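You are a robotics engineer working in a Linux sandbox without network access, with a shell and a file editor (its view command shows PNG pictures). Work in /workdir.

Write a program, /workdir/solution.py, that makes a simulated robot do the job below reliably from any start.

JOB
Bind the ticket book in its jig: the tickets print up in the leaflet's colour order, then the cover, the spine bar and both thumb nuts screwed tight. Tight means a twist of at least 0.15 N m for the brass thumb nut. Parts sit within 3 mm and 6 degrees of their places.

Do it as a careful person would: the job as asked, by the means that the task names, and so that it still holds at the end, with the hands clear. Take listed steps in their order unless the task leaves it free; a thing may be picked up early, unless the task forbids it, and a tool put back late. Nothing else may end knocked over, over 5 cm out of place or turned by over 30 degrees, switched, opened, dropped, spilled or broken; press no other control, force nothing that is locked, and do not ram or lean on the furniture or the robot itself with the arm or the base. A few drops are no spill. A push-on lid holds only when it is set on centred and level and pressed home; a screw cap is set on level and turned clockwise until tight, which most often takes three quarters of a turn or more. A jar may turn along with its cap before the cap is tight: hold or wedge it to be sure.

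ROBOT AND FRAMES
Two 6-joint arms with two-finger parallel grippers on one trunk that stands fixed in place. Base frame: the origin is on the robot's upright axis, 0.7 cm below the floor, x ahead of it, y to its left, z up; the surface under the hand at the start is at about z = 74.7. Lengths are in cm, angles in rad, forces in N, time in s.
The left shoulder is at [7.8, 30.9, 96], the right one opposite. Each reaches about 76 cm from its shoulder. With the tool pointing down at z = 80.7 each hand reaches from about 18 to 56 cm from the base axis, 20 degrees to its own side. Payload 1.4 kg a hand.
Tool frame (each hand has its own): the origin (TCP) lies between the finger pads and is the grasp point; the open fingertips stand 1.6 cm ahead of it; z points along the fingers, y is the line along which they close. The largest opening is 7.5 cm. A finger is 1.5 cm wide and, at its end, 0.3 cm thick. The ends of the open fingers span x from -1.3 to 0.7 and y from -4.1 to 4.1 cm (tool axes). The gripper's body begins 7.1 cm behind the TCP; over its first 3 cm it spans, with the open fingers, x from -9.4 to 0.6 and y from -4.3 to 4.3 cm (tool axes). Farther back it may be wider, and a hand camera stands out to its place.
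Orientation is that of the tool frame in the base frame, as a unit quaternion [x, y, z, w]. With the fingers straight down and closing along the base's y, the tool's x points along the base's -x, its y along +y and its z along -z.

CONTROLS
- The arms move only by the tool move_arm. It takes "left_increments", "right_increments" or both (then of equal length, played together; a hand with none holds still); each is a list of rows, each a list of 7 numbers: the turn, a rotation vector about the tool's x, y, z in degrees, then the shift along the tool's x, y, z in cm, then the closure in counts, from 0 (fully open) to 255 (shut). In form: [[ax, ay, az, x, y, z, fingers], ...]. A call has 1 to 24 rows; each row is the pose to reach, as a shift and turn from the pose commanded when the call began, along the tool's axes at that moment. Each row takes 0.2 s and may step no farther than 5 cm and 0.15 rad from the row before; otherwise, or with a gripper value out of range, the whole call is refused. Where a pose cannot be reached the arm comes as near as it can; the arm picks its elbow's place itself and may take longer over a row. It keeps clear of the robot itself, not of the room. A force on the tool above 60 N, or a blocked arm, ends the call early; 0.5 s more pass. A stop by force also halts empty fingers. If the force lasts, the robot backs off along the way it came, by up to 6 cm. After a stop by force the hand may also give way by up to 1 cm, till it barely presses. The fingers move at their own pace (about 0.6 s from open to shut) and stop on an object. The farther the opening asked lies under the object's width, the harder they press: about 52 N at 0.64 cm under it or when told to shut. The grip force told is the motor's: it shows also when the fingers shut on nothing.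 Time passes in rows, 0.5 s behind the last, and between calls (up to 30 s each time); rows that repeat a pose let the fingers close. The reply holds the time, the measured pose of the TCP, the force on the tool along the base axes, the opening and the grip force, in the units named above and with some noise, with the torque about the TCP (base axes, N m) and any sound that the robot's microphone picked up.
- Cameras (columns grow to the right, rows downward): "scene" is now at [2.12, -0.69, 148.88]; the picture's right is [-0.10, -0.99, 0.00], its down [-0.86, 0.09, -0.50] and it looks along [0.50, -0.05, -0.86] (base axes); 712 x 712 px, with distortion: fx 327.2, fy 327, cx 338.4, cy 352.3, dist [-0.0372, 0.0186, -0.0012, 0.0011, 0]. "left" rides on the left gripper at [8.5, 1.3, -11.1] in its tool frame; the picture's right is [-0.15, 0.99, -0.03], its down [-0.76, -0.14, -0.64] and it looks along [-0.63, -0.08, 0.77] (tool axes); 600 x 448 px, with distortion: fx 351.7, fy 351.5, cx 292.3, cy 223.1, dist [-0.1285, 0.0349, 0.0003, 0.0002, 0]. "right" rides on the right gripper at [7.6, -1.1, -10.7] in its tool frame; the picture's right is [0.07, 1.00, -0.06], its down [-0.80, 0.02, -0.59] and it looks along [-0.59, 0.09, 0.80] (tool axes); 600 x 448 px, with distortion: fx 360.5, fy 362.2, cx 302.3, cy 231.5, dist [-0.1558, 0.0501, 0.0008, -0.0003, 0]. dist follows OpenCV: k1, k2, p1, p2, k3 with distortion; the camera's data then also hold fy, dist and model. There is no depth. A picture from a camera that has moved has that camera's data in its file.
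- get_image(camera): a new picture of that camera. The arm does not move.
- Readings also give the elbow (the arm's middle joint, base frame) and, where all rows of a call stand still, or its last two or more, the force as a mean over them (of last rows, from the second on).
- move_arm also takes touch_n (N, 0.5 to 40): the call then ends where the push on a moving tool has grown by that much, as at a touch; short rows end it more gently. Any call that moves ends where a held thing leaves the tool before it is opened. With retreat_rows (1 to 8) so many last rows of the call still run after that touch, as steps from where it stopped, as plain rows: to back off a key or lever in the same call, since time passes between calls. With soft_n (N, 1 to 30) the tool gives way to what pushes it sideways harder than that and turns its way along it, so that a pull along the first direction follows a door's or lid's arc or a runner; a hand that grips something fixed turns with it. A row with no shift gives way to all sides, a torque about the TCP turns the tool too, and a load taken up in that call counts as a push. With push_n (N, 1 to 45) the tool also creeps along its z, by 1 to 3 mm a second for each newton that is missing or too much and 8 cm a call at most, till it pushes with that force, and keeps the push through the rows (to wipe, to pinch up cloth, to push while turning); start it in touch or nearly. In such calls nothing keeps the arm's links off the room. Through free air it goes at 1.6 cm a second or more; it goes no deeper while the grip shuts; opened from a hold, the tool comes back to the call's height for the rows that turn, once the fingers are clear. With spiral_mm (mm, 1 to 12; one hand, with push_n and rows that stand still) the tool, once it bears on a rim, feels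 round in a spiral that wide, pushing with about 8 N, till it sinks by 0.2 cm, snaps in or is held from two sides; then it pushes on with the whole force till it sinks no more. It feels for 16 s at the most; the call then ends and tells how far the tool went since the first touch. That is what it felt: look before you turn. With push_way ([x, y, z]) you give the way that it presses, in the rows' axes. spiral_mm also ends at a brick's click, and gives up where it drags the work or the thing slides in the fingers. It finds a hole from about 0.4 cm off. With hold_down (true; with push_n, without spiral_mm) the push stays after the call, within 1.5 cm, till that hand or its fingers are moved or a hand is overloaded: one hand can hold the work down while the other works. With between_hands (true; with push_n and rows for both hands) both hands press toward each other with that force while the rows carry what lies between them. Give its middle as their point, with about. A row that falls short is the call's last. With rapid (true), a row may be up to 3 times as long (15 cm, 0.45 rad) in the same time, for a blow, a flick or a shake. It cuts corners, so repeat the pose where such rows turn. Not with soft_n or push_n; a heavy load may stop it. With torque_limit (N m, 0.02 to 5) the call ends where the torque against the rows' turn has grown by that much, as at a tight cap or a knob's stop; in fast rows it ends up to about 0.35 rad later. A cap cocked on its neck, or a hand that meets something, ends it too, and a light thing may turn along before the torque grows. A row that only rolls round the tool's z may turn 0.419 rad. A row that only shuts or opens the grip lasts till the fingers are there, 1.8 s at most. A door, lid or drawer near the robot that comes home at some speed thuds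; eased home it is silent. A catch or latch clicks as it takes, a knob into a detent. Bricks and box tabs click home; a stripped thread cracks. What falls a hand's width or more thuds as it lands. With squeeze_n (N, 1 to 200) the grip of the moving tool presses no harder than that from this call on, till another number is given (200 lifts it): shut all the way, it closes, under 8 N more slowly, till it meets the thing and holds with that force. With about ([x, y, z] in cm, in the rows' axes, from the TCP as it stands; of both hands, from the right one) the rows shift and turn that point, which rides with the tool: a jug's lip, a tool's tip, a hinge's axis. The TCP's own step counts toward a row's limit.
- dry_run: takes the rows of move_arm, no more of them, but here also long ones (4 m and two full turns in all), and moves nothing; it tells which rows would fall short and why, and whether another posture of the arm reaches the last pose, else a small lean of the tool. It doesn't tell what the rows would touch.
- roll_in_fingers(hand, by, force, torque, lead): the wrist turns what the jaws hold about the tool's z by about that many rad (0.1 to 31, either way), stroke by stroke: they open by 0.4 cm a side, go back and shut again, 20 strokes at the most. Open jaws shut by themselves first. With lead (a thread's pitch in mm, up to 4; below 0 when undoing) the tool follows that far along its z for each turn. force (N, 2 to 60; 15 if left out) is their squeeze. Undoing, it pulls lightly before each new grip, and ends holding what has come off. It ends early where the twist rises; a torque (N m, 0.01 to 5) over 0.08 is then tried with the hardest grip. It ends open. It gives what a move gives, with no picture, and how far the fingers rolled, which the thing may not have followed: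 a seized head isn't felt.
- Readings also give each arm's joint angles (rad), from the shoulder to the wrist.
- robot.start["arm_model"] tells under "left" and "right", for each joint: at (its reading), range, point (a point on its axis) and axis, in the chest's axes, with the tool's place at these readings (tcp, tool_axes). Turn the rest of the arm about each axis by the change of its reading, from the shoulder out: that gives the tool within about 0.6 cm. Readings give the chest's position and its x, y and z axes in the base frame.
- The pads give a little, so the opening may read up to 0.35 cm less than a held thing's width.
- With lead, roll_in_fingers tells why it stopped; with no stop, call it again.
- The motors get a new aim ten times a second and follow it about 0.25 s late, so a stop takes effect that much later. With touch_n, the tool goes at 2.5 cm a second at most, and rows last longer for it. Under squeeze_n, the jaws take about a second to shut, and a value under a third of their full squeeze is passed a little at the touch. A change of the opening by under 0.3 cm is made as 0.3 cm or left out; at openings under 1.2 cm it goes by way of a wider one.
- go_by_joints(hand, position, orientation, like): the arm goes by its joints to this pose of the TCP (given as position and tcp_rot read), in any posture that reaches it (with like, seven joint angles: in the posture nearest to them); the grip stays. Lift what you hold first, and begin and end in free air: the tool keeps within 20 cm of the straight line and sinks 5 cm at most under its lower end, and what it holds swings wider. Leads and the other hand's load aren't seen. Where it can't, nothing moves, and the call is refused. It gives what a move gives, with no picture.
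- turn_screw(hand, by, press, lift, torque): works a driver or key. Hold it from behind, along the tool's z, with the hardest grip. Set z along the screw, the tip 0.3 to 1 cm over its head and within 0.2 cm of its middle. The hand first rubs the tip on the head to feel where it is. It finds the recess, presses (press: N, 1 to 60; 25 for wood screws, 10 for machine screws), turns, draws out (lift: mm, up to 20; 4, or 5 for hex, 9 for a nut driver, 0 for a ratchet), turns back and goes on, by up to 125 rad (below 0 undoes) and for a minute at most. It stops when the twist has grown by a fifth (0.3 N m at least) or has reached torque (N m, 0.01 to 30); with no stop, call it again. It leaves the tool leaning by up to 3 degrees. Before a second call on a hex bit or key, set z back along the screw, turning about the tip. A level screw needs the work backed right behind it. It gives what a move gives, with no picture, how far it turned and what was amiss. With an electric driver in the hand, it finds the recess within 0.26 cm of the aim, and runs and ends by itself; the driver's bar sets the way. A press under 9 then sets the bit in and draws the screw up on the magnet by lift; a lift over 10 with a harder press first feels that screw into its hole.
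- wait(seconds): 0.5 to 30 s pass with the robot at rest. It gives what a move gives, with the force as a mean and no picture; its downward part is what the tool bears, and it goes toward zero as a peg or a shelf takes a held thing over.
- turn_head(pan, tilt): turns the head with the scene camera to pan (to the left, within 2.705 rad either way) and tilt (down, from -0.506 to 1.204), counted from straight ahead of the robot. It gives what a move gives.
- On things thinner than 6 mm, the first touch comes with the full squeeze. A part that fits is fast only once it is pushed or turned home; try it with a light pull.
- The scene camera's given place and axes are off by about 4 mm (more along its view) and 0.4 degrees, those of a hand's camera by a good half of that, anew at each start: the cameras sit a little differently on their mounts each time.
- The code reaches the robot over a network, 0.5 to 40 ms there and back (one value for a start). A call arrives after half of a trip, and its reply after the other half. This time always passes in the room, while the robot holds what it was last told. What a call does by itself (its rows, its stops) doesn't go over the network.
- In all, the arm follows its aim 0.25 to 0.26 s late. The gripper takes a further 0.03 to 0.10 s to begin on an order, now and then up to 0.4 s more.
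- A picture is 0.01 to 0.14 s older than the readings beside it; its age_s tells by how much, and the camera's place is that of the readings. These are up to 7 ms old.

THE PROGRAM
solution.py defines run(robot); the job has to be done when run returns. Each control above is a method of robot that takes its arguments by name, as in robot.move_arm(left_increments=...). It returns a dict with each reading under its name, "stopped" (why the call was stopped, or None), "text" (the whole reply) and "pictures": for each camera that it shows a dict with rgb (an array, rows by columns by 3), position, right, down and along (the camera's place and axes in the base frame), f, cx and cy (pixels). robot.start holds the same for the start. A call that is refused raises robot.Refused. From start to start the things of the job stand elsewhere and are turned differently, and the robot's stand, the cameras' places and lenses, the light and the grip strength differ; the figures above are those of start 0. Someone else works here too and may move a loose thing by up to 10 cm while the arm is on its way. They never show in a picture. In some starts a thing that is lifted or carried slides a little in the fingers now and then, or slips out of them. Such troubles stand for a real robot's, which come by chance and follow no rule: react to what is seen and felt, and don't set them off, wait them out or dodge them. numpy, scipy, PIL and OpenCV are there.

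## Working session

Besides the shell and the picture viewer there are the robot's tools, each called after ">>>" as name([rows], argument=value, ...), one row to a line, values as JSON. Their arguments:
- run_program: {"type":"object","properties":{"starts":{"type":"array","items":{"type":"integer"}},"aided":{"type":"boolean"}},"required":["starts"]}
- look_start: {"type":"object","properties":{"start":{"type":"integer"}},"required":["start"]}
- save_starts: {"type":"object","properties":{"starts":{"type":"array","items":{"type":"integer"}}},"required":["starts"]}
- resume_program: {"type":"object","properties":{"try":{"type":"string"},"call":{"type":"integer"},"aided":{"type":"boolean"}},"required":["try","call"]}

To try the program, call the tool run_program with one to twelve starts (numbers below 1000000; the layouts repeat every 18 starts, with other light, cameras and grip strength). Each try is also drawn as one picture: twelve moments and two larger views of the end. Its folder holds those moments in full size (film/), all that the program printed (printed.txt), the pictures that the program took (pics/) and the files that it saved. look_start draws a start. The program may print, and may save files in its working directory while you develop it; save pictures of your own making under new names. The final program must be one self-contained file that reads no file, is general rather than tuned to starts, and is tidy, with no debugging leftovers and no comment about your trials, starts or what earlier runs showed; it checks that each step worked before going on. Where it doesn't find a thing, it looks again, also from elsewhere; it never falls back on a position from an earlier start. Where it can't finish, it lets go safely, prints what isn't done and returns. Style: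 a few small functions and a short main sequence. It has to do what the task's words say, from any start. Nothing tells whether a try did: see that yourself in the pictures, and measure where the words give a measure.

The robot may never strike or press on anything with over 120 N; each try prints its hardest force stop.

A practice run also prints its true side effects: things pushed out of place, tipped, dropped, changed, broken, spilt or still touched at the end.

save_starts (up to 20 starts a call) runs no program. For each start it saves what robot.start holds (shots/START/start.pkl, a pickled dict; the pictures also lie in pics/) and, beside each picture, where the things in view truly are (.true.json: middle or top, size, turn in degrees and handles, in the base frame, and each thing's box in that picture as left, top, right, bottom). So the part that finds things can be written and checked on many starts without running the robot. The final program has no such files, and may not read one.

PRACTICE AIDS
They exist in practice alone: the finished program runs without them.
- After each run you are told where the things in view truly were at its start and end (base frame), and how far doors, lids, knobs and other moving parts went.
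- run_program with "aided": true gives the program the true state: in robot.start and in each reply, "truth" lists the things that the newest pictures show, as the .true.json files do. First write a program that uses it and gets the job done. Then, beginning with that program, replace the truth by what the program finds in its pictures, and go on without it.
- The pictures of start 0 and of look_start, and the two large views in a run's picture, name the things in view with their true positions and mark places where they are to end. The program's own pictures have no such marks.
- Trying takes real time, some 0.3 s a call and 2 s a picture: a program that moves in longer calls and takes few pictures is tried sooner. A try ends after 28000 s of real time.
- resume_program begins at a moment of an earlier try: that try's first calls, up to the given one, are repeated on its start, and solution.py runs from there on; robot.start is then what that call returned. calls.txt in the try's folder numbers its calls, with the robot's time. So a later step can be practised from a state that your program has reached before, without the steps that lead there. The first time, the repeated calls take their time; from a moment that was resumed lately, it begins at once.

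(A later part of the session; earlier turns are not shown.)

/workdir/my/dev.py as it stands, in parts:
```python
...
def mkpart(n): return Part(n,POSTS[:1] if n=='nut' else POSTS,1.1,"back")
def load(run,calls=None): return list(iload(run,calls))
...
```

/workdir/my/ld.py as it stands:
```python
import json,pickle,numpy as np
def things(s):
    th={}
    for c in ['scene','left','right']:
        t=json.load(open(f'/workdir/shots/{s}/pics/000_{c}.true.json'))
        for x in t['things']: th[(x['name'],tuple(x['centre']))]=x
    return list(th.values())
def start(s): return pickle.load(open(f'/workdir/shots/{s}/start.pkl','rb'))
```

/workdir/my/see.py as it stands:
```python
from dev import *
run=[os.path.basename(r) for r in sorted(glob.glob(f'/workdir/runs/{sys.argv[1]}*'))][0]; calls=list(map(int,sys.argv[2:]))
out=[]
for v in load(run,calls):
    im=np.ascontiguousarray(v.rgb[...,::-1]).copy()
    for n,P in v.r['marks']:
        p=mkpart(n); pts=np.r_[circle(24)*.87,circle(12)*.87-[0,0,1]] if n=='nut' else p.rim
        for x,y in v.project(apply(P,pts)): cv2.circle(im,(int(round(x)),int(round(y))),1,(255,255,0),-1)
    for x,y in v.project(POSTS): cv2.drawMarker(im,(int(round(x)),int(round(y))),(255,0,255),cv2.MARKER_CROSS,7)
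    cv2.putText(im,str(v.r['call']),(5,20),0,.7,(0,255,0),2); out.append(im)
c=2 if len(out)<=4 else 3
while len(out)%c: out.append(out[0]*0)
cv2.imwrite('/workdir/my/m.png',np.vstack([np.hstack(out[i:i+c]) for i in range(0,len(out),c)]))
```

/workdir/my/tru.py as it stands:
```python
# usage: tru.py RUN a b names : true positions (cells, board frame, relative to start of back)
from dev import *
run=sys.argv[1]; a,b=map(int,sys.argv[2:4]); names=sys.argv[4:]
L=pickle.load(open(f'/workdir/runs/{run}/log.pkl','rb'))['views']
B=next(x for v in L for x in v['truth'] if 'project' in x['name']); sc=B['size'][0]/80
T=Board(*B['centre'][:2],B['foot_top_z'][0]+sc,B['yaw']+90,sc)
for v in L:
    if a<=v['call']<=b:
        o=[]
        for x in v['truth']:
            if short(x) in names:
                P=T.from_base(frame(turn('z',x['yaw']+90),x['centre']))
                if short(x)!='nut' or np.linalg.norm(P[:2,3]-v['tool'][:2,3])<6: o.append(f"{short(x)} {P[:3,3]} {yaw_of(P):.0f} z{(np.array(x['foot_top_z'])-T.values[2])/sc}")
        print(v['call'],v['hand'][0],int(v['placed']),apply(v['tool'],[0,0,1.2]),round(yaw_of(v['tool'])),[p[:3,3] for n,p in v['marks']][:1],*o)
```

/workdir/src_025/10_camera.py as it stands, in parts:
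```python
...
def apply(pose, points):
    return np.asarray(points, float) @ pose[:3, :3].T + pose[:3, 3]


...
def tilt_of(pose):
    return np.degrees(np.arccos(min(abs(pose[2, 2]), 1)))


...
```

```bash
cd /workdir; sed -n 145,175p runs/030_start30/dev.txt | sed 's/the torque grew by the amount asked; the commanded pose is now the measured one//' | cut -c1-160; echo ...; sed -n 236,250p runs/030_start30/dev.txt | sed 's/the torque grew by the amount asked; the commanded pose is now the measured one//' | cut -c1-160; sed -n 328,360p runs/030_start30/dev.txt | sed 's/the torque grew by the amount asked; the commanded pose is now the measured one//' | cut -c1-160; grep -n "def turning_plan" -A28 src/80_plan.py
```

```text
[699]   turned (6.84 -3.67 4.59 yaw 157.2 tilt 0.4) 1.45 [-1.2, 0.3, 0.4] 0.05
[708]   turned (6.78 -3.68 4.57 yaw 157.1 tilt 0.3) 1.54 [-2.1, 0.7, -0.3] 0.06
[722]   turned (6.72 -3.65 4.57 yaw 158.6 tilt 0.4) 1.45 [0.3, 0.8, 0.5] 0.25
[731]   turned (6.86 -3.62 4.59 yaw -44.1 tilt 0.2) 1.56 [0.2, -0.6, 0.1] 0.23
[732] stopped stopped in row 9 (left hand):  [3.5, -1.4, 0.7] [-0.06, -0.03, -0.05]
[733]   turned (7.11 -3.80 4.60 yaw -90.7 tilt 0.1) 1.45 [-1.3, 0.9, 1.0] -0.05
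[743]   turned (6.91 -3.62 4.64 yaw -44.1 tilt 0.1) 1.45 [-3.4, 0.4, -1.1] 0.24
[744] stopped stopped in row 4 (left hand):  [7.5, -2.4, 2.5] [-0.04, -0.06, -0.09]
[745]   turned (7.04 -3.66 4.58 yaw -52.7 tilt 0.6) 1.45 [-3.2, 1.2, -0.2] -0.09
[752]   turned (6.91 -3.62 4.63 yaw -45.7 tilt 0.2) 1.47 [-1.1, 0.1, 0.6] 0.01
[753] stopped stopped in row 5 (left hand):  [7.7, -3.0, 2.5] [-0.05, 0.07, -0.1]
[754]   turned (6.98 -3.65 4.60 yaw -55.3 tilt 0.5) 1.45 [-1.8, 1.1, 1.0] -0.1
[761]   turned (6.89 -3.51 4.63 yaw -45.6 tilt 0.1) 1.5 [-3.7, 1.4, 0.0] 0.04
[762] stopped stopped in row 5 (left hand):  [8.4, -2.7, 1.9] [-0.04, 0.02, -0.09]
[763]   turned (7.01 -3.59 4.62 yaw -56.8 tilt 0.6) 1.45 [-1.7, 0.3, 1.4] -0.09
[770]   turned (6.84 -3.57 4.61 yaw -45.3 tilt 0.0) 1.52 [-6.8, 2.2, -1.7] 0.04
[771] stopped stopped in row 5 (left hand):  [6.7, -2.0, 2.5] [-0.08, -0.05, -0.06]
[772]   turned (7.05 -3.63 4.62 yaw -58.0 tilt 0.5) 1.45 [-2.1, 0.8, 0.6] -0.06
[779]   turned (6.88 -3.63 4.60 yaw -45.3 tilt 0.1) 1.52 [-5.2, 2.3, 0.5] 0.06
[780] stopped stopped in row 4 (left hand):  [4.2, -0.5, 0.9] [-0.1, -0.05, -0.07]
[781]   turned (7.11 -3.66 4.61 yaw -58.1 tilt 0.3) 1.45 [-1.6, 1.8, 0.6] -0.07
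[788]   turned (6.90 -3.59 4.65 yaw -45.3 tilt 0.1) 1.52 [-4.2, -0.2, -0.3] 0.07
[789] stopped stopped in row 6 (left hand):  [7.3, -3.5, 1.8] [-0.03, 0.0, -0.02]
[790]   turned (7.05 -3.65 4.58 yaw -59.1 tilt 0.5) 1.45 [-4.3, 1.8, 0.3] -0.02
[797]   turned (6.92 -3.61 4.61 yaw -45.2 tilt 0.1) 1.52 [-6.1, 1.0, -0.2] 0.04
[798] stopped stopped in row 6 (left hand):  [7.0, -2.6, 1.9] [-0.05, -0.02, 0.04]
[799]   turned (7.02 -3.69 4.56 yaw -59.5 tilt 0.5) 1.45 [-5.5, 1.6, 0.4] 0.04
[807]   turned (6.84 -3.54 4.62 yaw -45.2 tilt 0.1) 1.52 [-4.7, 1.6, 0.2] 0.09
[808] stopped stopped in row 6 (left hand):  [7.7, -2.0, 2.0] [-0.02, -0.05, -0.01]
[809]   turned (7.03 -3.61 4.61 yaw -59.9 tilt 0.7) 1.45 [-4.1, 1.4, 0.3] -0.01
[816]   turned (6.86 -3.53 4.60 yaw -45.2 tilt 0.1) 1.54 [-5.7, 2.2, -0.8] 0.1
...
[1003] stopped stopped in row 7 (left hand):  [7.3, -3.2, 1.9] [-0.02, 0.02, -0.04]
[1004]   turned (7.09 -3.70 4.58 yaw -67.5 tilt 0.3) 1.47 [-5.6, 2.7, -0.5] -0.04
[1011]   turned (6.93 -3.59 4.61 yaw -44.6 tilt 0.1) 1.54 [-3.1, 1.1, 0.0] 0.2
[1012] stopped stopped in row 7 (left hand):  [7.7, -3.6, 1.7] [-0.06, -0.01, -0.01]
[1013]   turned (7.16 -3.70 4.61 yaw -66.4 tilt 0.2) 1.47 [-2.3, 1.1, 0.7] -0.01
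[1027]   UNSETTLED [ 0.09 -0.06  0.16 -0.65 -0.14  1.2 ]
[1029]   turned (6.92 -3.65 4.59 yaw -44.5 tilt 0.1) 1.54 [-5.8, 2.1, -0.1] 0.2
[1030] stopped stopped in row 13 (left hand):  [3.4, -2.4, 2.2] [-0.03, 0.09, 0.0]
[1031]   turned (7.45 -4.17 4.60 yaw -114.8 tilt 1.7) 1.45 [-0.2, -1.0, 0.7] 0.0
[1038]   turned (6.77 -3.61 4.61 yaw -44.7 tilt 0.4) 1.54 [-5.8, 2.0, 0.2] 0.2
[1040]   turned (6.88 -3.58 4.58 yaw 159.2 tilt 0.5) 1.45 [-0.3, 0.2, 0.6] 0.4
[1048]   turned (6.85 -3.65 4.62 yaw -44.5 tilt 0.2) 1.54 [-1.1, 0.4, -0.5] 0.23
[1052] == STEP 10 nut t 1292.9 459.3 real 3266
[1059]   sighted nut (8.00 -9.00 0.70 yaw -0.0 tilt 0.0)
[1062]   nut flat [ 7.97 -8.98  1.08] 1.12 free (8.00 -9.02 1.05 yaw -173.8 tilt 2.6) 1.12
[1413]   turned (6.77 3.42 4.60 yaw 164.6 tilt 0.4) 1.54 [1.2, -1.2, 1.1] 0.05
[1422]   turned (6.82 3.59 4.57 yaw 165.0 tilt 0.1) 1.45 [1.1, -0.4, 0.0] 0.06
[1434]   turned (6.85 3.53 4.57 yaw 164.8 tilt 0.2) 1.54 [2.8, -0.7, 1.9] 0.08
[1442] stopped stopped in row 16 (left hand):  [-2.8, 1.1, -0.5] [-0.02, -0.05, -0.05]
[1443]   turned (7.00 3.37 4.58 yaw -139.8 tilt 0.8) 1.45 [0.1, 0.6, 0.4] -0.05
[1450]   turned (6.93 3.57 4.61 yaw -37.2 tilt 0.2) 1.54 [-1.6, -0.4, 0.4] 0.07
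[1451] stopped stopped in row 6 (left hand):  [7.9, -1.5, 2.4] [-0.09, 0.01, -0.34]
[1452]   turned (7.10 3.55 4.56 yaw -55.6 tilt 0.1) 1.45 [-2.7, 0.2, 0.1] -0.34
[1460]   turned (6.87 3.63 4.63 yaw -36.4 tilt 0.2) 1.54 [-0.5, -0.4, 0.3] 0.26
[1461] stopped stopped in row 8 (left hand):  [7.0, 0.2, 2.1] [-0.02, -0.05, -0.17]
[1462]   turned (7.11 3.67 4.60 yaw -70.1 tilt 0.3) 1.45 [-1.0, 0.4, 1.4] -0.17
[1473]   turned (6.96 3.61 4.60 yaw -34.9 tilt 0.1) 1.52 [0.1, 0.4, -0.3] 0.44
[1486]   turned (6.90 -3.63 4.60 yaw -44.2 tilt 0.1) 1.54 [-0.9, 0.2, -0.5] 0.2
[1487] stopped stopped in row 7 (left hand):  [8.1, -2.9, 2.2] [-0.07, 0.02, -0.01]
[1488]   turned (7.15 -3.68 4.59 yaw -69.3 tilt 0.3) 1.47 [-5.7, 2.0, -0.1] -0.01
[1495]   turned (6.86 -3.63 4.59 yaw -44.3 tilt 0.2) 1.54 [-3.0, 1.4, 0.6] 0.19
[1496] stopped stopped in row 19 (left hand):  [-7.4, 5.2, -0.1] [-0.07, -0.07, -0.05]
[1497]   turned (6.72 -3.69 4.92 yaw -161.3 tilt 1.0) 1.47 [1.6, -2.3, -0.5] -0.05
[1504]   turned (6.89 -3.64 4.59 yaw -44.3 tilt 0.1) 1.54 [-4.5, 1.0, 0.6] 0.24
[1505]   turned (6.75 -3.65 4.64 yaw 158.4 tilt 0.4) 1.45 [2.8, -2.8, 1.6] 0.27
[1514]   turned (6.83 -3.61 4.61 yaw -43.8 tilt 0.1) 1.54 [0.2, 0.2, 0.1] 0.27
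[1520] real time 4918 cpu 125
159:def turning_plan(bench, nut):
160-    """The grasp that turns a nut on its post farthest in one stroke, and the yaws of that stroke."""
161-    options = []
162-    for grasp in (Grasp(arm, 90, lean) for arm in bench.arms for lean in (0, 12, 24, -12, -24, -34, -44)):
163-        yaws = bearing(grasp.arm, nut.posts[0]) - grasp.way + np.arange(112.5, -113, -7.5)
164-        easy = [bench.strain(grasp.arm, grasp_pose(nut, nut.home @ frame(turn("z", yaw)), grasp)) < 0.4 for yaw in yaws]
165-        runs = np.split(yaws, np.flatnonzero(np.logical_not(easy)))
166-        stroke = max(runs, key=len)[1:]
167-        stroke = stroke[max(len(stroke) - STROKE_ROWS, 0) // 2:][:STROKE_ROWS]
168-        options.append((len(stroke) - abs(grasp.lean) / 8, grasp, stroke))
169-    return max(options, key=first)[1:]
```

```bash
cd /workdir/my; python3 tru.py 030_start30 690 1060 nut back | sed 's/\[\]//' | cut -c1-200 | awk 'NR<14 || NR>36'
```

```text
696 l 1 [ 6.57 -3.65  4.36] 51  nut [ 6.93 -3.59  4.03] 153 z[3.49 4.56] nut [ 7.95 -9.03  0.5 ] 17 z[-0.04  0.93] back [ 5.04 -0.03  2.42] -0 z[0.71 4.13]
704 l 1 [ 6.58 -3.66  4.32] 51  nut [ 6.93 -3.59  4.03] -1 z[3.49 4.45] nut [ 7.95 -9.03  0.5 ] 17 z[-0.04  0.93] back [ 5.04 -0.03  2.42] -0 z[0.71 4.13]
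713 l 1 [ 6.53 -3.63  4.16] 51  nut [ 6.93 -3.59  3.92] -165 z[3.49 4.45] nut [ 7.95 -9.03  0.5 ] 17 z[-0.04  0.93] back [ 5.04 -0.03  2.42] -0 z[0.71 4.13]
727 l 1 [ 6.44 -3.78  4.33] 51  nut [ 6.92 -3.7   3.92] 47 z[3.39 4.45] nut [ 7.95 -9.03  0.5 ] 17 z[-0.04  0.93] back [ 5.04 -0.03  2.42] -1 z[0.71 4.13]
737 l 1 [ 6.49 -3.53  4.4 ] 51  nut [ 6.82 -3.69  3.92] 24 z[3.39 4.45] nut [ 7.95 -9.03  0.5 ] 17 z[-0.04  0.93] back [ 5.04 -0.03  2.42] -0 z[0.71 4.13]
749 l 1 [ 6.54 -3.34  4.31] 51  nut [ 6.92 -3.7   3.92] 16 z[3.39 4.45] nut [ 7.95 -9.03  0.5 ] 17 z[-0.04  0.93] back [ 5.04 -0.03  2.42] -0 z[0.71 4.13]
758 l 1 [ 6.4  -3.62  4.31] 51  nut [ 6.82 -3.69  3.92] 14 z[3.39 4.45] nut [ 7.95 -9.03  0.5 ] 17 z[-0.04  0.93] back [ 4.93 -0.02  2.42] -0 z[0.71 4.13]
767 l 1 [ 6.61 -3.45  4.29] 51  nut [ 6.92 -3.7   3.92] 13 z[3.39 4.45] nut [ 7.95 -9.03  0.5 ] 17 z[-0.04  0.93] back [ 5.04 -0.03  2.42] -1 z[0.71 4.13]
776 l 1 [ 6.51 -3.51  4.3 ] 51  nut [ 6.92 -3.7   3.92] 12 z[3.39 4.45] nut [ 7.95 -9.03  0.5 ] 17 z[-0.04  0.93] back [ 5.04 -0.03  2.42] -1 z[0.71 4.13]
785 l 1 [ 6.39 -3.57  4.33] 51  nut [ 6.92 -3.7   3.92] 12 z[3.39 4.45] nut [ 7.95 -9.03  0.5 ] 17 z[-0.04  0.93] back [ 5.04 -0.03  2.42] -0 z[0.71 4.13]
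794 l 1 [ 6.53 -3.47  4.26] 51  nut [ 6.92 -3.7   3.92] 11 z[3.39 4.45] nut [ 7.95 -9.03  0.5 ] 17 z[-0.04  0.93] back [ 5.04 -0.03  2.42] -1 z[0.71 4.13]
803 l 1 [ 6.33 -3.48  4.32] 51  nut [ 6.92 -3.7   3.92] 11 z[3.39 4.45] nut [ 7.95 -9.03  0.5 ] 17 z[-0.04  0.93] back [ 5.04 -0.03  2.42] -1 z[0.71 4.13]
813 l 1 [ 6.47 -3.48  4.3 ] 51  nut [ 6.92 -3.7   3.92] 11 z[3.39 4.45] nut [ 7.95 -9.03  0.5 ] 17 z[-0.04  0.93] back [ 5.04 -0.03  2.42] -1 z[0.71 4.13]
1045 l 1 [ 6.47 -3.68  4.38] 51  nut [ 6.93 -3.59  3.92] 3 z[3.39 4.45] nut [ 7.95 -9.03  0.5 ] 17 z[-0.04  0.93] back [ 5.04 -0.03  2.42] -1 z[0.71 4.13]
1059 l 1 [ 6.4  -9.76  8.  ] -37  nut [ 7.95 -9.03  0.5 ] 17 z[-0.04  0.93] back [ 5.04 -0.03  2.42] -0 z[0.71 4.13]
```

```bash
cd /workdir; awk -F'[][]' '$2>=1000 && $2<=1125' runs/030_start20/dev.txt | cut -c1-170; cd my; python3 tru.py 030_start20 1000 1110 nut | sed 's/\[\]//' | cut -c1-220
```

```text
[1005]   nut measured [-9.7  34.11  1.  ] 0.96
[1006]   gripped 1.62 [ 0.12  0.03 -0.03  0.52 -0.25 -0.2 ]
[1007]     held (-9.70 34.11 1.00 yaw -70.0 tilt 0.1) 0.96 moved [0.05 0.   0.   0.   0.   0.  ] 1.62
[1010] DROP at row 13 of 20
[1012] TROUBLE dropped on purpose
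[1019]   seated? (6.30 3.23 4.85 yaw -0.0 tilt 0.0) 0.26 home (6.90 3.60 4.55 yaw -0.0 tilt 0.0)
[1022]   seated? (6.29 2.99 4.85 yaw -0.0 tilt 0.0) 0.27 home (6.90 3.60 4.55 yaw -0.0 tilt 0.0)
[1025]   seated? (6.39 3.08 4.85 yaw -0.0 tilt 0.0) 0.23 home (6.90 3.60 4.55 yaw -0.0 tilt 0.0)
[1031]   sighted nut (10.00 13.25 0.70 yaw -0.0 tilt 0.0)
[1035]   nut flat [ 9.86 13.06  1.11] 1.19 free (9.94 12.99 1.03 yaw -164.8 tilt 8.6) 1.19
[1035] plan nut 0.7 left (90, -12, 0, 0, 0) from (9.86 13.06 1.00 yaw -70.0 tilt 0.0) to True
[1039]   nut measured [ 9.94 13.09  1.  ] 0.97
[1042]   nut measured [ 9.94 13.07  1.  ] 0.98
[1048]   nut measured [ 9.95 13.07  1.  ] 0.98
[1049]   gripped 1.55 [-0.02 -0.04 -0.04  0.46 -0.32 -0.08]
[1050]     held (9.96 13.07 1.00 yaw -70.0 tilt 0.0) 0.97 moved [-0.   -0.04  0.01  0.    0.    0.  ] 1.55
[1103]     held (7.48 3.28 5.91 yaw -99.0 tilt 4.7) 0.91 moved [ 0.22 -0.04  0.    0.    0.    0.  ] 1.55
[1104]     aim 15 [ 0.56 -0.4   0.74 -4.6   1.05  1.05] [0.44 0.2  0.  ]
[1106]     depth -0.26 (7.05 3.65 5.43 yaw -98.8 tilt 4.1) [0.5, 0.4, 1.6]
[1108]     depth -0.26 (7.05 3.64 5.43 yaw -98.8 tilt 4.1) [-2.9, 1.2, 2.8]
[1109]     held (7.33 3.58 5.17 yaw -98.8 tilt 4.1) 0.87 moved [ 0.28 -0.06 -0.26  0.    0.    0.  ] 1.55
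[1110]   turned (7.30 3.38 5.25 yaw -118.0 tilt 1.3) 1.55 [0.9, 0.1, 2.5] 0.05
[1114]     pulled 0.21
[1115]     pull 3.2 moved 0.172 still 0.029 [0.03 0.01 0.12]
1005 l 1 [-9.76 34.11  0.59] 20  nut [-9.79 34.15  0.46] -169 z[-0.06  0.98]
1007 l 1 [-9.75 34.11  0.59] 20 [array([-9.7 , 34.11,  1.  ])] nut [-9.79 34.15  0.46] -169 z[-0.06  0.98]
1019 l 1 [3.13 4.11 8.5 ] -20 [array([6.3 , 3.23, 4.85])]
1022 l 1 [3.14 1.98 9.37] -19 [array([6.29, 2.99, 4.85])]
1025 l 1 [4.67 6.33 9.77] -18 [array([6.39, 3.08, 4.85])]
1028 l 1 [ 3.65  4.1  11.1 ] -20 
1031 l 1 [ 7.06 13.    8.46] -9  nut [ 9.86 13.11  0.46] 84 z[-0.06  0.98]
1035 l 1 [ 8.02 11.23  7.85] -8  nut [ 9.86 13.11  0.46] 84 z[-0.06  0.98]
1039 l 1 [10.28 13.    4.37] 19  nut [ 9.86 13.11  0.46] 84 z[-0.06  0.98]
1042 l 1 [ 9.98 12.99  1.98] 19  nut [ 9.86 13.11  0.46] 84 z[-0.06  0.98]
1048 l 1 [ 9.93 13.1   0.64] 20  nut [ 9.86 13.11  0.46] 84 z[-0.06  0.98]
1050 l 1 [ 9.95 13.08  0.64] 20 [array([ 9.96, 13.07,  1.  ])] nut [ 9.86 13.11  0.46] 89 z[-0.06  0.98]
1055 l 1 [6.32 4.25 5.47] -9 [array([6.26, 4.27, 5.83])] nut [6.27 4.33 5.27] 60 z[4.74 5.79]
1064 l 1 [6.35 4.2  5.47] -9 [array([6.31, 4.2 , 5.83])] nut [6.28 4.23 5.27] 60 z[4.74 5.79]
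1073 l 1 [6.36 4.18 5.46] -9 [array([6.3 , 4.18, 5.82])] nut [6.28 4.23 5.27] 60 z[4.74 5.79]
1075 l 1 [6.36 4.13 5.46] -9 [array([6.31, 4.14, 5.82])] nut [6.28 4.23 5.27] 60 z[4.74 5.79]
1077 l 1 [6.37 4.13 5.46] -9 [array([6.31, 4.16, 5.82])] nut [6.28 4.23 5.27] 60 z[4.74 5.79]
1079 l 1 [6.37 4.14 5.46] -9 [array([6.31, 4.16, 5.82])] nut [6.38 4.24 5.27] 60 z[4.74 5.79]
1081 l 1 [6.37 4.14 5.46] -9 [array([6.31, 4.16, 5.82])] nut [6.38 4.24 5.27] 60 z[4.74 5.79]
1083 l 1 [6.37 4.13 5.46] -9 [array([6.32, 4.16, 5.82])] nut [6.38 4.24 5.27] 60 z[4.74 5.79]
1085 l 1 [6.37 4.13 5.46] -9 [array([6.32, 4.16, 5.82])] nut [6.38 4.24 5.27] 60 z[4.74 5.79]
1087 l 1 [6.38 4.14 5.47] -9 [array([6.32, 4.14, 5.83])] nut [6.38 4.24 5.27] 60 z[4.74 5.79]
1089 l 1 [6.39 4.14 5.47] -9 [array([6.33, 4.16, 5.83])] nut [6.39 4.14 5.27] 60 z[4.74 5.79]
1091 l 1 [6.39 4.13 5.48] -9 [array([6.34, 4.13, 5.83])] nut [6.39 4.14 5.27] 60 z[4.74 5.89]
1093 l 1 [6.39 4.13 5.48] -9 [array([6.34, 4.15, 5.83])] nut [6.39 4.14 5.27] 60 z[4.74 5.89]
1095 l 1 [6.39 4.13 5.48] -9 [array([6.34, 4.13, 5.83])] nut [6.39 4.14 5.27] 60 z[4.74 5.89]
1097 l 1 [6.39 4.12 5.48] -9 [array([6.34, 4.14, 5.84])] nut [6.39 4.14 5.27] 60 z[4.74 5.89]
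1099 l 1 [6.4  4.12 5.49] -9 [array([6.34, 4.14, 5.84])] nut [6.39 4.14 5.27] 60 z[4.74 5.89]
1101 l 1 [6.6  3.96 5.5 ] -9 [array([6.53, 3.96, 5.86])] nut [6.61 4.06 5.27] 60 z[4.74 5.89]
1103 l 1 [7.24 3.3  5.55] -9 [array([7.48, 3.28, 5.91])] nut [7.1  3.37 5.79] 57 z[5.27 6.31]
1106 l 1 [6.81 3.67 5.08] -9 [array([7.06, 3.62, 5.43])] nut [6.64 3.74 5.37] 58 z[4.85 5.89]
1108 l 1 [6.81 3.67 5.07] -9 [array([7.06, 3.61, 5.43])] nut [6.64 3.74 5.37] 58 z[4.85 5.89]
1109 l 1 [6.81 3.67 5.07] -9 [array([7.33, 3.58, 5.17])] nut [6.64 3.74 5.37] 58 z[4.85 5.89]
```

```bash
cd /workdir; sed -n '1051,1066p' runs/030_start20/calls.txt | cut -c1-260; cat my/devlib.py | head -80; cd my; python3 see.py 030_start20 1050 1055 1099 1103
```

```text
1051 1308.7 s move_arm
1052 1309.5 s go_by_joints
1053 1311.8 s move_arm
1054 1312.6 s go_by_joints
1055 1312.6 s get_image
1056 1313.7 s move_arm
1057 1314.4 s go_by_joints
1058 1315.4 s move_arm
1059 1316.1 s go_by_joints
1060 1316.9 s go_by_joints
1061 1317.8 s move_arm
1062 1318.8 s move_arm
1063 1319.5 s go_by_joints
1064 1319.6 s get_image
1065 1320.6 s move_arm
1066 1321.6 s move_arm

import pickle, time, re
np.set_printoptions(precision=2, suppress=True, linewidth=200)
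DEV = dict(views=[], kicks=[], robot=None, calls=0, t0=time.time(), out=open("dev.txt", "w"), truth=None)
def dev(*a):
    print(f"[{DEV['calls']}]", *a, file=DEV["out"], flush=True)
def dev_kick(arm, step, push, moved):
    DEV["kicks"].append((arm.hand, step, push, moved, arm.q))
def dev_view(arm, view, expected):
    tw = twist_between(expected, view.pose)
    if not view.placed: dev("  view NOT placed", getattr(view, "debug", {}).get("frac"))
    view.call = DEV["calls"]; view.surprise = tw
    DEV["views"].append(dict(call=DEV["calls"], hand=arm.hand, pic=DEV["pic"], pose=view.pose, placed=view.placed, mount=arm.mount, opening=arm.opening,
                             board=arm.board.values, tool=arm.tool(), q=arm.q, offsets=arm.offsets, truth=DEV["truth"], colour=view.board_colour, marks=[]))
def dev_mark(part, pose):
    if DEV["views"]: DEV["views"][-1]["marks"].append((part.name, pose))
def deg(tw): return np.r_[tw[:3], np.degrees(tw[3:])]
class Spy:
    def __init__(s, robot):
        s.r = robot; s.start = robot.start; s.Refused = robot.Refused; DEV["truth"] = robot.start.get("truth")
    def __getattr__(s, name):
        def call(**k):
            r = getattr(s.r, name)(**k); DEV["calls"] += 1
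            if r.get("truth"): DEV["truth"] = r["truth"]
            if name == "get_image": DEV["pic"] = {a: b for a, b in r["pictures"][k["camera"]].items() if a != "rgb"}
            odd = [l for l in r.get("text", "").split("\n") if l.strip() and not re.match(r"(left|right)[_ ]|time:|chest|head pan|truth", l)]
            if odd and name != "get_image" and not r.get("stopped"): dev("  TEXT", name, " / ".join(odd)[:300])
            if DEV.get("trace") and name != "get_image":
                DEV.setdefault("traces", []).append((DEV["calls"], name, k, {a: b for a, b in r.items() if a != "pictures"}))
            return r
        return call
def truth_of(board, name):
    out = []
    for x in DEV["truth"] or []:
        n = x["name"].split()
        if (n[0] if "gift" in n else n[-1]) == name:
            P = frame(turn("z", x["yaw"] + 90), x["centre"]); out.append((DEV["true_board"].from_base(P), x))
    return out
def dev_start(robot):
    b = [x for x in robot.start.get("truth") or [] if "project" in x["name"]]
    if b:
        b = b[0]; sc = b["size"][0] / 80
        DEV["true_board"] = Board(*b["centre"][:2], b["foot_top_z"][0] + sc, b["yaw"] + 90, sc); dev("true board", DEV["true_board"].values, sc)
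    return Spy(robot)
def dev_end():
    dev("real time", round(time.time() - DEV["t0"]), "cpu", round(time.process_time()))
    pickle.dump(dict(views=DEV["views"], kicks=DEV["kicks"], traces=DEV.get("traces")), open("log.pkl", "wb"))
def dev_pose(p): return f"({p[0,3]:.2f} {p[1,3]:.2f} {p[2,3]:.2f} yaw {yaw_of(p):.1f} tilt {tilt_of(p):.1f})"

def dev_step(bench, part):
    DEV.setdefault("steps", []).append(DEV["calls"])
    dev("== STEP", len(DEV["steps"]) - 1 + DEV.get("first", 0), part.name, "t", bench.arms[0].reply.get("time"), bench.arms[1].reply.get("time"), "real", round(time.time() - DEV["t0"]))
    pickle.dump(dict(order=bench.order, leaflet=bench.leaflet, board=bench.board.values,
                     arms=[(a.board.values, a.mount, a.offsets, a.kicks) for a in bench.arms]), open("cal.pkl", "wb"))
    if len(DEV["steps"]) > DEV.get("count", 99): raise SystemError("dev stop")

def dev_trouble(trouble):
    dev("TROUBLE", trouble); DEV["troubles"] = DEV.get("troubles", 0) + 1
    if DEV["troubles"] >= DEV.get("most", 6): raise SystemError("dev stop: troubles")
```

View /workdir/my/m.png

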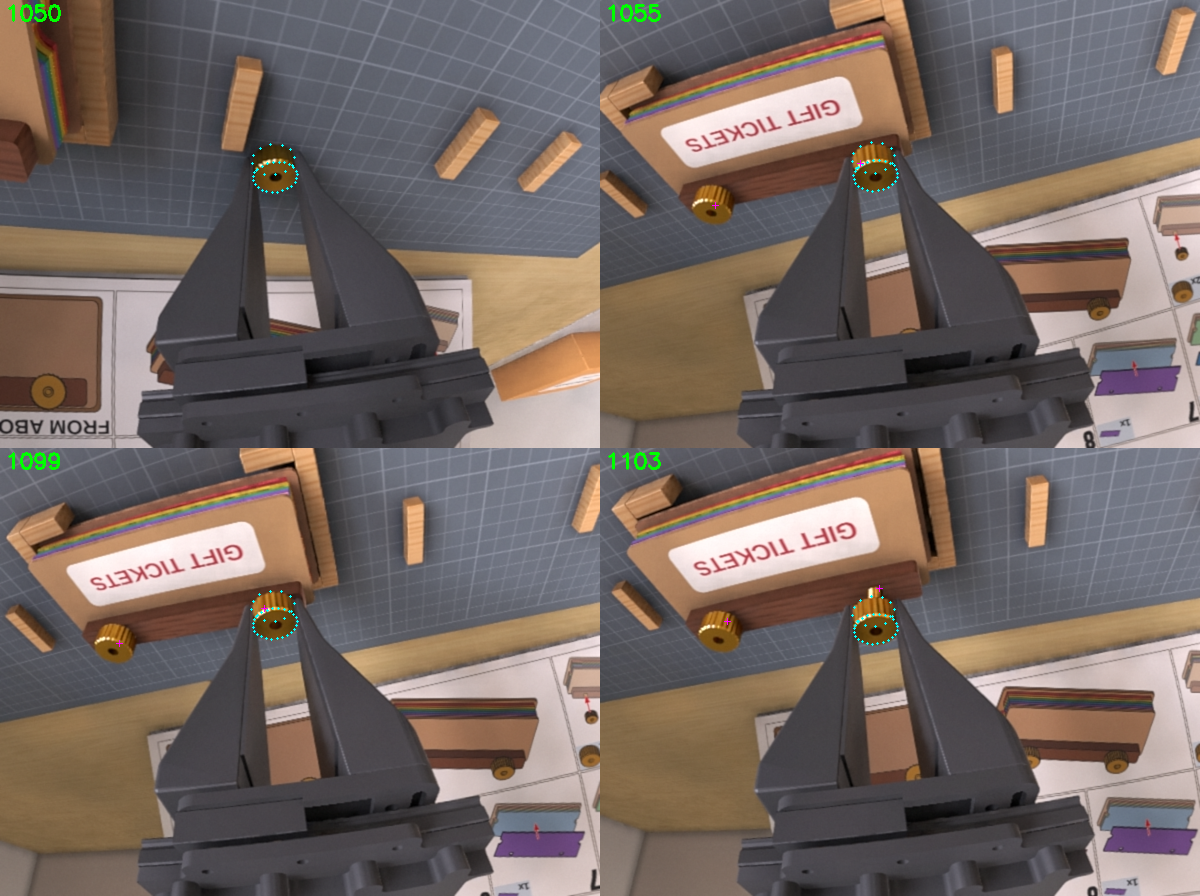

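```bash
cd /workdir/my; python3 tru.py 030_start20 600 1130 back board | sed 's/\[\]//; s/\[array[^b]*//' | cut -c1-200 | awk '{k=$0; sub(/^.*back/,"",k); if(k!=p) print; p=k}' | tail -30; python3 - <<'E'
from dev import *
L=pickle.load(open('/workdir/runs/030_start20/log.pkl','rb'))
for v in L['views']:
    if v['call'] in (1050,1055,1064,1073,1099,1101,1103): print(v['call'],v['q'],tilt_of(v['tool']))
E
grep -n TEXT /workdir/runs/030_start20/dev.txt | cut -c1-200 | head
```

```text
679 r 1 [ 7.22 -3.41  5.45] 51 back [5.14 0.02 3.07] 0 z[1.4  4.85] board [0.   0.   0.25] 0 z[-1.    1.51]
695 r 1 [ 7.27 -3.38  5.45] 51 back [5.24 0.13 3.07] 0 z[1.4  4.85] board [0.   0.   0.25] 0 z[-1.    1.51]
699 r 1 [ 7.27 -3.38  5.49] 51 back [5.24 0.13 3.18] 0 z[1.4  4.95] board [0.   0.   0.25] 0 z[-1.    1.51]
701 r 1 [ 7.26 -3.39  5.44] 51 back [5.14 0.02 3.07] 0 z[1.4  4.85] board [0.   0.   0.25] 0 z[-1.    1.51]
710 r 1 [ 7.22 -3.38  5.41] 51 back [5.13 0.12 3.07] 0 z[1.3  4.85] board [0.   0.   0.25] 0 z[-1.    1.51]
713 r 1 [ 7.07 -3.53  5.36] 31  back [5.04 0.   2.97] 0 z[1.09 4.85] board [0.   0.   0.25] 0 z[-1.    1.51]
721 r 1 [ 7.09 -3.5   5.51] 31  back [5.14 0.02 3.18] 0 z[1.19 5.06] board [0.   0.   0.25] 0 z[-1.    1.51]
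731 l 1 [ 6.76 -4.42  7.27] 48  back [ 4.94 -0.01  2.76] 0 z[0.67 4.85] board [0.   0.   0.25] 0 z[-1.    1.51]
742 l 1 [ 7.36 -3.46  5.6 ] 49  back [4.91 0.2  2.76] 0 z[0.78 4.85] board [0.   0.   0.25] 0 z[-1.    1.51]
759 l 1 [ 7.22 -3.68  5.62] 49  back [4.93 0.1  2.76] 0 z[0.78 4.85] board [0.   0.   0.25] 0 z[-1.    1.51]
766 l 1 [ 7.2  -3.59  5.59] 49  back [4.91 0.2  2.76] 0 z[0.78 4.85] board [0.   0.   0.25] 0 z[-1.    1.51]
795 l 1 [ 7.33 -3.66  5.7 ] 48  back [4.9  0.31 2.86] 0 z[0.78 4.85] board [0.   0.   0.25] 0 z[-1.    1.51]
807 l 1 [ 7.21 -3.73  5.95] 49  back [4.91 0.2  2.76] 0 z[0.78 4.85] board [0.   0.   0.25] 0 z[-1.    1.51]
818 l 1 [ 7.35 -3.73  5.87] 49  back [4.93 0.1  2.76] 0 z[0.78 4.85] board [0.   0.   0.25] 0 z[-1.    1.51]
826 l 1 [ 7.19 -3.63  5.51] 48  back [4.91 0.2  2.76] 0 z[0.78 4.85] board [0.   0.   0.25] 0 z[-1.    1.51]
834 l 1 [ 7.07 -3.59  5.58] 48  back [5.02 0.21 2.76] 0 z[0.78 4.85] board [0.   0.   0.25] 0 z[-1.    1.51]
845 l 1 [ 7.21 -3.57  5.42] 49  back [4.93 0.1  2.76] 0 z[0.78 4.85] board [0.   0.   0.25] 0 z[-1.    1.51]
871 l 1 [ 7.32 -3.75  5.48] 48  back [4.91 0.2  2.76] 0 z[0.78 4.85] board [0.   0.   0.25] 0 z[-1.    1.51]
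895 l 1 [ 7.17 -3.65  5.62] 49  back [4.93 0.1  2.76] 0 z[0.78 4.85] board [0.   0.   0.25] 0 z[-1.    1.51]
916 l 1 [ 7.23 -3.66  5.87] 48  back [4.91 0.2  2.76] 0 z[0.78 4.85] board [0.   0.   0.25] 0 z[-1.    1.51]
925 l 1 [ 7.28 -3.63  5.83] 49  back [5.04 0.   2.97] -1 z[0.67 5.27] board [0.   0.   0.25] 0 z[-1.    1.51]
935 l 1 [ 7.17 -3.7   5.67] 49  back [4.93 0.1  2.86] 2 z[0.78 4.95] board [0.   0.   0.25] 0 z[-1.    1.51]
953 l 1 [ 7.2  -3.73  5.75] 49  back [4.93 0.1  2.76] 0 z[0.78 4.85] board [0.   0.   0.25] 0 z[-1.    1.51]
962 l 1 [ 7.09 -3.61  5.38] 49  back [5.03 0.11 2.86] 0 z[0.78 4.95] board [0.   0.   0.25] 0 z[-1.    1.51]
974 l 1 [ 7.15 -3.64  5.84] 49  back [ 4.94 -0.01  2.86] 1 z[0.78 4.95] board [0.   0.   0.25] 0 z[-1.    1.51]
990 l 1 [-9.41 34.56  7.84] 22  board [0.   0.   0.25] 0 z[-1.    1.51] back [5.03 0.11 2.86] -1 z[0.78 4.95]
1019 l 1 [3.13 4.11 8.5 ] -20 back [5.03 0.11 2.86] -1 z[0.78 4.95] board [0.   0.   0.25] 0 z[-1.    1.51]
1064 l 1 [6.35 4.2  5.47] -9 back [5.04 0.   2.86] -1 z[0.78 4.95] board [0.   0.   0.25] 0 z[-1.    1.51]
1075 l 1 [6.36 4.13 5.46] -9 back [ 5.05 -0.1   2.86] -1 z[0.78 4.95] board [0.   0.   0.25] 0 z[-1.    1.51]
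1103 l 1 [7.24 3.3  5.55] -9 back [ 5.17 -0.19  3.18] 0 z[1.4  4.85] board [0.   0.   0.25] 0 z[-1.    1.51]
1050 [-0.24  1.1  -0.62 -0.7   0.11  0.47] 12.484474577636236
1055 [-0.43  1.01 -0.64 -0.58  0.06  0.15] 10.466003858009083
1064 [-0.43  1.02 -0.64 -0.58  0.05  0.15] 10.53783933238048
1073 [-0.43  1.02 -0.64 -0.58  0.05  0.15] 10.597634592575412
1099 [-0.41  1.01 -0.64 -0.58 -0.01  0.15] 10.362681043010186
1101 [-0.41  1.01 -0.64 -0.59 -0.02  0.15] 10.950637360523425
1103 [-0.41  1.01 -0.64 -0.62 -0.04  0.15] 12.944638906855772
```

```bash
cd /workdir/my; python3 tru.py 030_start20 400 700 back nut bar | sed 's/\[\]//; s/\[array([^)]*)\]//' | cut -c1-250 | awk '{k=$0; sub(/^.*back/,"",k); sub(/z\[.*/,"",k); if(k!=p) print; p=k}' | tail -12; awk -F'[][]' '$2>=590 && $2<=735' ../runs/030_start20/dev.txt | grep -v "nut measured" | cut -c1-150
```

```text
401 l 1 [ 5.29 -0.32  4.72] 89  bar [ 12.71 -17.04   0.36] 172 z[-0.06  0.78] back [ 4.94 -0.01  2.45] 0 z[0.78 4.12]
417 l 1 [ 4.7  -0.13  5.17] 90  bar [ 12.71 -17.04   0.36] 172 z[-0.06  0.78] back [5.04 0.   2.45] 0 z[0.78 4.12]
457 l 1 [ 4.9  -0.09  3.51] 90  bar [ 12.71 -17.04   0.36] 172 z[-0.06  0.78] back [ 4.94 -0.01  2.45] 0 z[0.78 4.12]
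674 r 1 [ 7.21 -3.49  5.5 ] 50  bar [7.04 0.   3.7 ] -179 z[3.28 4.12] nut [ 7.   -3.67  5.27] -172 z[4.74 5.79] back [ 5.15 -0.09  3.18] 0 z[1.4  4.95]
677 r 1 [ 7.24 -3.39  5.47] 51  bar [7.13 0.12 3.7 ] -179 z[3.28 4.12] nut [ 7.1  -3.56  5.27] -172 z[4.74 5.68] back [5.14 0.02 3.18] 0 z[1.4  4.85]
679 r 1 [ 7.22 -3.41  5.45] 51  bar [7.02 0.11 3.7 ] -179 z[3.28 4.12] nut [ 7.1  -3.56  5.16] -172 z[4.64 5.68] back [5.14 0.02 3.07] 0 z[1.4  4.85]
695 r 1 [ 7.27 -3.38  5.45] 51  bar [7.13 0.12 3.7 ] -179 z[3.28 4.12] nut [ 7.1  -3.56  5.16] -171 z[4.64 5.68] back [5.24 0.13 3.07] 0 z[1.4  4.85]
699 r 1 [ 7.27 -3.38  5.49] 51  bar [7.13 0.12 3.7 ] -179 z[3.28 4.12] nut [ 7.1  -3.56  5.27] -171 z[4.74 5.79] back [5.24 0.13 3.18] 0 z[1.4  4.95]
[594]   UNSETTLED [ 0.49  0.08  0.04  0.23 -1.14  0.1 ]
[601]   gripped 1.61 [0.11 0.02 0.03 0.07 0.07 0.21]
[602]     held (-12.68 -37.86 1.00 yaw -20.1 tilt 0.3) 0.96 moved [ 0.04 -0.02  0.03  0.    0.    0.  ] 1.61
[605] DROP at row 3 of 13
[607] TROUBLE dropped on purpose
[616]   seated? (6.07 -4.07 4.85 yaw -0.0 tilt 0.0) 0.18 home (6.90 -3.60 4.55 yaw -0.0 tilt 0.0)
[619]   seated? (6.60 -4.06 4.85 yaw -0.0 tilt 0.0) 0.15 home (6.90 -3.60 4.55 yaw -0.0 tilt 0.0)
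[622]   seated? (5.97 -3.65 4.85 yaw -0.0 tilt 0.0) 0.38 home (6.90 -3.60 4.55 yaw -0.0 tilt 0.0)
[631]   sighted nut (6.25 -35.50 0.70 yaw -0.0 tilt 0.0)
[634]   nut flat [  6.24 -35.75   1.78] 0.36 free (6.59 -35.16 0.27 yaw -178.0 tilt 70.7) 0.51
[637]   sighted nut (-4.25 -21.00 0.70 yaw -0.0 tilt 0.0)
[640]   nut flat [ -3.66 -20.57   1.48] 0.39 free (-3.85 -20.45 0.96 yaw 176.8 tilt 72.9) 0.53
[646]   sighted nut (-4.50 -34.00 0.70 yaw -0.0 tilt 0.0)
[649]   nut flat [ -4.65 -34.13   1.39] 1.16 free (-4.68 -34.19 1.17 yaw 150.2 tilt 15.1) 1.18
[649] plan nut 2.1 right (90, -19, 0, 0, 0) from (-4.65 -34.13 1.00 yaw -10.0 tilt 0.0) to True
[653]   SHIFTED [0.02 0.21 0.   0.   0.   0.  ]
[662]   gripped 1.66 [-0.03 -0.05 -0.04 -0.1  -0.29  0.24]
[663]     held (-4.69 -33.82 1.00 yaw -10.0 tilt 0.0) 0.88 moved [-0.07 -0.01 -0.    0.    0.    0.  ] 1.66
[668]     held (6.41 -3.24 7.95 yaw -38.6 tilt 0.8) 0.93 moved [-0.11 -0.16  0.    0.    0.    0.  ] 1.66
[706]     aim 15 [ 0.18  0.06  0.56 -0.49  0.15  0.34] [0.02 0.07 0.  ]
[708]     depth -0.55 (7.08 -3.53 5.72 yaw -39.7 tilt 0.6) [-5.3, -3.7, 1.7]
[710]     depth -0.54 (7.06 -3.53 5.71 yaw -39.7 tilt 0.6) [4.5, 3.1, 4.6]
[711]     held (7.44 -3.01 5.17 yaw -39.6 tilt 0.6) 0.85 moved [ 0.38  0.52 -0.54  0.    0.    0.  ] 1.66
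[712]   turned (7.28 -3.24 5.17 yaw -58.9 tilt 1.2) 1.66 [-2.3, -3.1, 1.1] 0.1
[720]     pulled 0.23
[721]     pull 3.4 moved 0.036 still 0.132 [-0.03 -0.02  0.05]
[722]   LANDED 0 [0. 0. 0.]
```

```bash
cd /workdir; awk -F'[][]' '$2>=315 && $2<=475' runs/030_start28/dev.txt | grep -v "nut measured" | cut -c1-150 | head -70; cat my/dev.py
```

```text
[334]     aim 7 [0.08 0.08 0.33 0.4  0.76 0.16] [0.01 0.02 0.02]
[336]     depth 0.11 (4.99 0.01 4.28 yaw 0.2 tilt 1.1) [4.7, 4.8, 0.7]
[338]     depth 0.23 (5.01 0.03 4.16 yaw 0.1 tilt 1.0) [-8.7, -8.3, -0.4]
[339]   resync [ -2.18 -24.94  62.55 -30.38   0.08  -0.84]
[341]     depth 0.1 (5.18 0.17 4.30 yaw 0.1 tilt 1.1) [0.9, 1.4, 0.4]
[381]     aim 15 [-0.22 -0.24 -0.02 -0.74  1.78  0.11] [0.37 0.04 0.02]
[381] TROUBLE the blue can't be lined up with the posts
[388]   set down (-4.11 -31.48 1.16 yaw 0.0 tilt 0.9) for (-4.22 -31.51 1.08 yaw -0.0 tilt 0.0)
[395]   sighted blue (-4.00 -31.50 0.70 yaw -0.0 tilt 0.0)
[395] plan blue 2.9 right (90, -31, 0, 0, 0) from (-4.09 -31.53 1.00 yaw -0.1 tilt 0.0) to True
[405]   gripped 4.73 [ 0.06 -0.01 -0.   -0.26 -0.24  0.17]
[406]     held (-3.97 -31.52 1.00 yaw 0.0 tilt 0.0) 1.0 moved [ 0.08  0.04  0.01 -0.   -0.    0.27] 4.73
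[451]     aim 15 [ 0.31  0.23 -0.04 -0.01  0.44 -0.12] [0.44 0.02 0.01]
[451] TROUBLE the blue can't be lined up with the posts
[457]   set down (-4.26 -31.34 1.15 yaw 0.3 tilt 0.5) for (-4.07 -31.52 1.08 yaw -0.0 tilt 0.0)
[464]   sighted blue (-4.25 -31.25 0.70 yaw -0.0 tilt 0.0)
[464] plan blue 2.9 right (90, -31, 0, 0, 0) from (-4.24 -31.30 1.00 yaw 0.3 tilt 0.0) to True
import sys,os,pickle,time,glob; sys.path.insert(0,'/workdir/my')
from ld import *; from plot import *
DEV={}
def dev(*a): print(*a)
for f in sorted(glob.glob('/workdir/src/*.py')): exec(open(f).read())
np.set_printoptions(precision=2,suppress=True,linewidth=200)
def all_things(s):
    th={}
    for k in map(int,os.listdir('/workdir/shots')):
        if k%18==s%18:
            for x in things(k): th.setdefault((x['name'],round(x['centre'][1]/4) if 'nut' in x['name'] else 0),x)
    return list(th.values())
def true_board(s):
    b=[x for x in all_things(s) if 'project' in x['name']]
    if not b: return None
    b=b[0]; sc=b['size'][0]/80
    return Board(*b['centre'][:2],b['foot_top_z'][0]+sc,b['yaw']+90,sc)
SH=sorted(map(int,os.listdir('/workdir/shots')))
def short(x):
    n=x['name'].split(); return n[0] if 'gift' in n else n[-1]
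def mkpart(n): return Part(n,POSTS[:1] if n=='nut' else POSTS,1.1,"back")
def load(run,calls=None): return list(iload(run,calls))
def iload(run,calls=None):
    L=pickle.load(open(f'/workdir/runs/{run}/log.pkl','rb'))['views']; out=[]
    pics={}
    for f in glob.glob(f'/workdir/runs/{run}/pics/*[0-9]_[lr]*t.json'):
        pics[tuple(np.round(json.load(open(f))['position'],2))]=f[:-4]+'png'
    for r in L:
        f=pics.get(tuple(np.round(r['pic']['position'],2)))
        if f is None or (calls and r['call'] not in calls): continue
        v=View(dict(r['pic'],rgb=cv2.imread(f)[...,::-1])); a=Arm.__new__(Arm); a.mount=r['mount']; a.opening=r['opening']; a.hide_gripper(v); v.pose=r['pose']; v.board_colour=r['colour']; v.r=r; v.file=f; yield v
def dev_pose(p): return f"({p[0,3]:.2f} {p[1,3]:.2f} {p[2,3]:.2f} yaw {yaw_of(p):.1f} tilt {tilt_of(p):.1f})"
def deg(tw): return np.r_[tw[:3], np.degrees(tw[3:])]
def dev_mark(*a): pass
```

```bash
cd /workdir/my; python3 - <<'E'
from dev import *
L=pickle.load(open('/workdir/runs/030_start28/log.pkl','rb'))
for v in L['views']:
    if 410<=v['call']<=452 and v['marks']:
        P=v['marks'][0][1]; p=mkpart('blue')
        print(v['call'],(v['q']*1000).round().astype(int),apply(P,p.mouth),apply(v['tool'],[0,0,1.5]))
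E
awk -F'[][]' '$2>=464 && $2<=530' ../runs/030_start28/dev.txt | cut -c1-150 | head -12
```

```text
411 [ 793 1141 -910 -656  420  808] [6.84 0.12 7.02] [4.91 0.4  6.91]
414 [ 796 1147 -840 -747  403  791] [7.3  0.16 4.86] [5.39 0.48 4.72]
420 [ 792 1144 -847 -730  416  803] [7.07 0.19 5.23] [5.15 0.49 5.1 ]
422 [ 795 1173 -876 -719  414  803] [7.12 0.21 4.37] [5.2  0.52 4.2 ]
424 [ 795 1174 -890 -712  411  787] [7.2  0.24 4.72] [5.28 0.57 4.57]
426 [ 796 1174 -906 -690  412  787] [7.05 0.11 5.11] [5.13 0.46 4.96]
428 [ 797 1173 -901 -691  412  787] [7.01 0.08 4.98] [5.09 0.42 4.84]
430 [ 797 1178 -887 -695  411  786] [ 6.68 -0.17  4.21] [4.76 0.15 4.08]
432 [ 797 1171 -876 -702  412  787] [ 6.69 -0.16  4.22] [4.77 0.16 4.08]
434 [ 797 1161 -854 -709  410  787] [ 6.48 -0.35  4.22] [ 4.57 -0.01  4.08]
436 [ 797 1158 -847 -714  410  787] [ 6.5  -0.33  4.22] [4.58 0.   4.08]
438 [ 797 1158 -847 -714  410  787] [ 6.5  -0.33  4.23] [4.58 0.   4.09]
440 [ 795 1154 -858 -713  411  788] [ 6.8  -0.1   4.86] [4.89 0.24 4.71]
442 [ 794 1154 -871 -709  410  788] [6.97 0.04 5.27] [5.06 0.37 5.11]
444 [ 794 1154 -890 -707  410  787] [7.38 0.32 6.02] [5.47 0.69 5.82]
446 [ 796 1152 -889 -702  409  787] [7.27 0.26 5.96] [5.35 0.6  5.78]
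448 [ 796 1170 -897 -698  411  787] [7.13 0.16 5.18] [5.21 0.49 5.02]
450 [ 795 1196 -918 -695  411  789] [7.21 0.21 4.22] [5.29 0.55 4.04]
[464]   sighted blue (-4.25 -31.25 0.70 yaw -0.0 tilt 0.0)
[464] plan blue 2.9 right (90, -31, 0, 0, 0) from (-4.24 -31.30 1.00 yaw 0.3 tilt 0.0) to True
[476]   gripped 4.75 [ 0.11 -0.02  0.    0.05 -0.26 -0.28]
[477]     held (-4.10 -31.31 1.00 yaw 0.1 tilt 0.0) 1.0 moved [ 0.13  0.02  0.    0.   -0.   -0.16] 4.75
[499]     aim 5 [ 0.12  0.06  0.37  0.11 -0.42 -0.01] [0.04 0.03 0.  ]
[501]     depth 1.05 (4.91 -0.09 3.29 yaw -0.0 tilt 0.9) [-5.1, -4.7, -1.2]
[501]   LANDED 0 [0. 0. 0.]
[502]   lowered 1.66 (5.04 0.02 2.52 yaw -0.0 tilt 0.2) [-3.4, -4.6, 1.5]
[506]   seated? (5.03 -0.11 2.11 yaw 0.1 tilt 0.3) 0.91 home (5.00 0.00 2.10 yaw -0.0 tilt 0.0)
[506] == STEP 5 purple t 325.7 546.0 real 846
[514]   sighted purple (7.00 -30.75 0.70 yaw 160.0 tilt 0.0)
[514] plan purple 2.9 right (90, -31, 0, 0, 0) from (6.91 -30.87 1.00 yaw -20.8 tilt 0.0) to True
```

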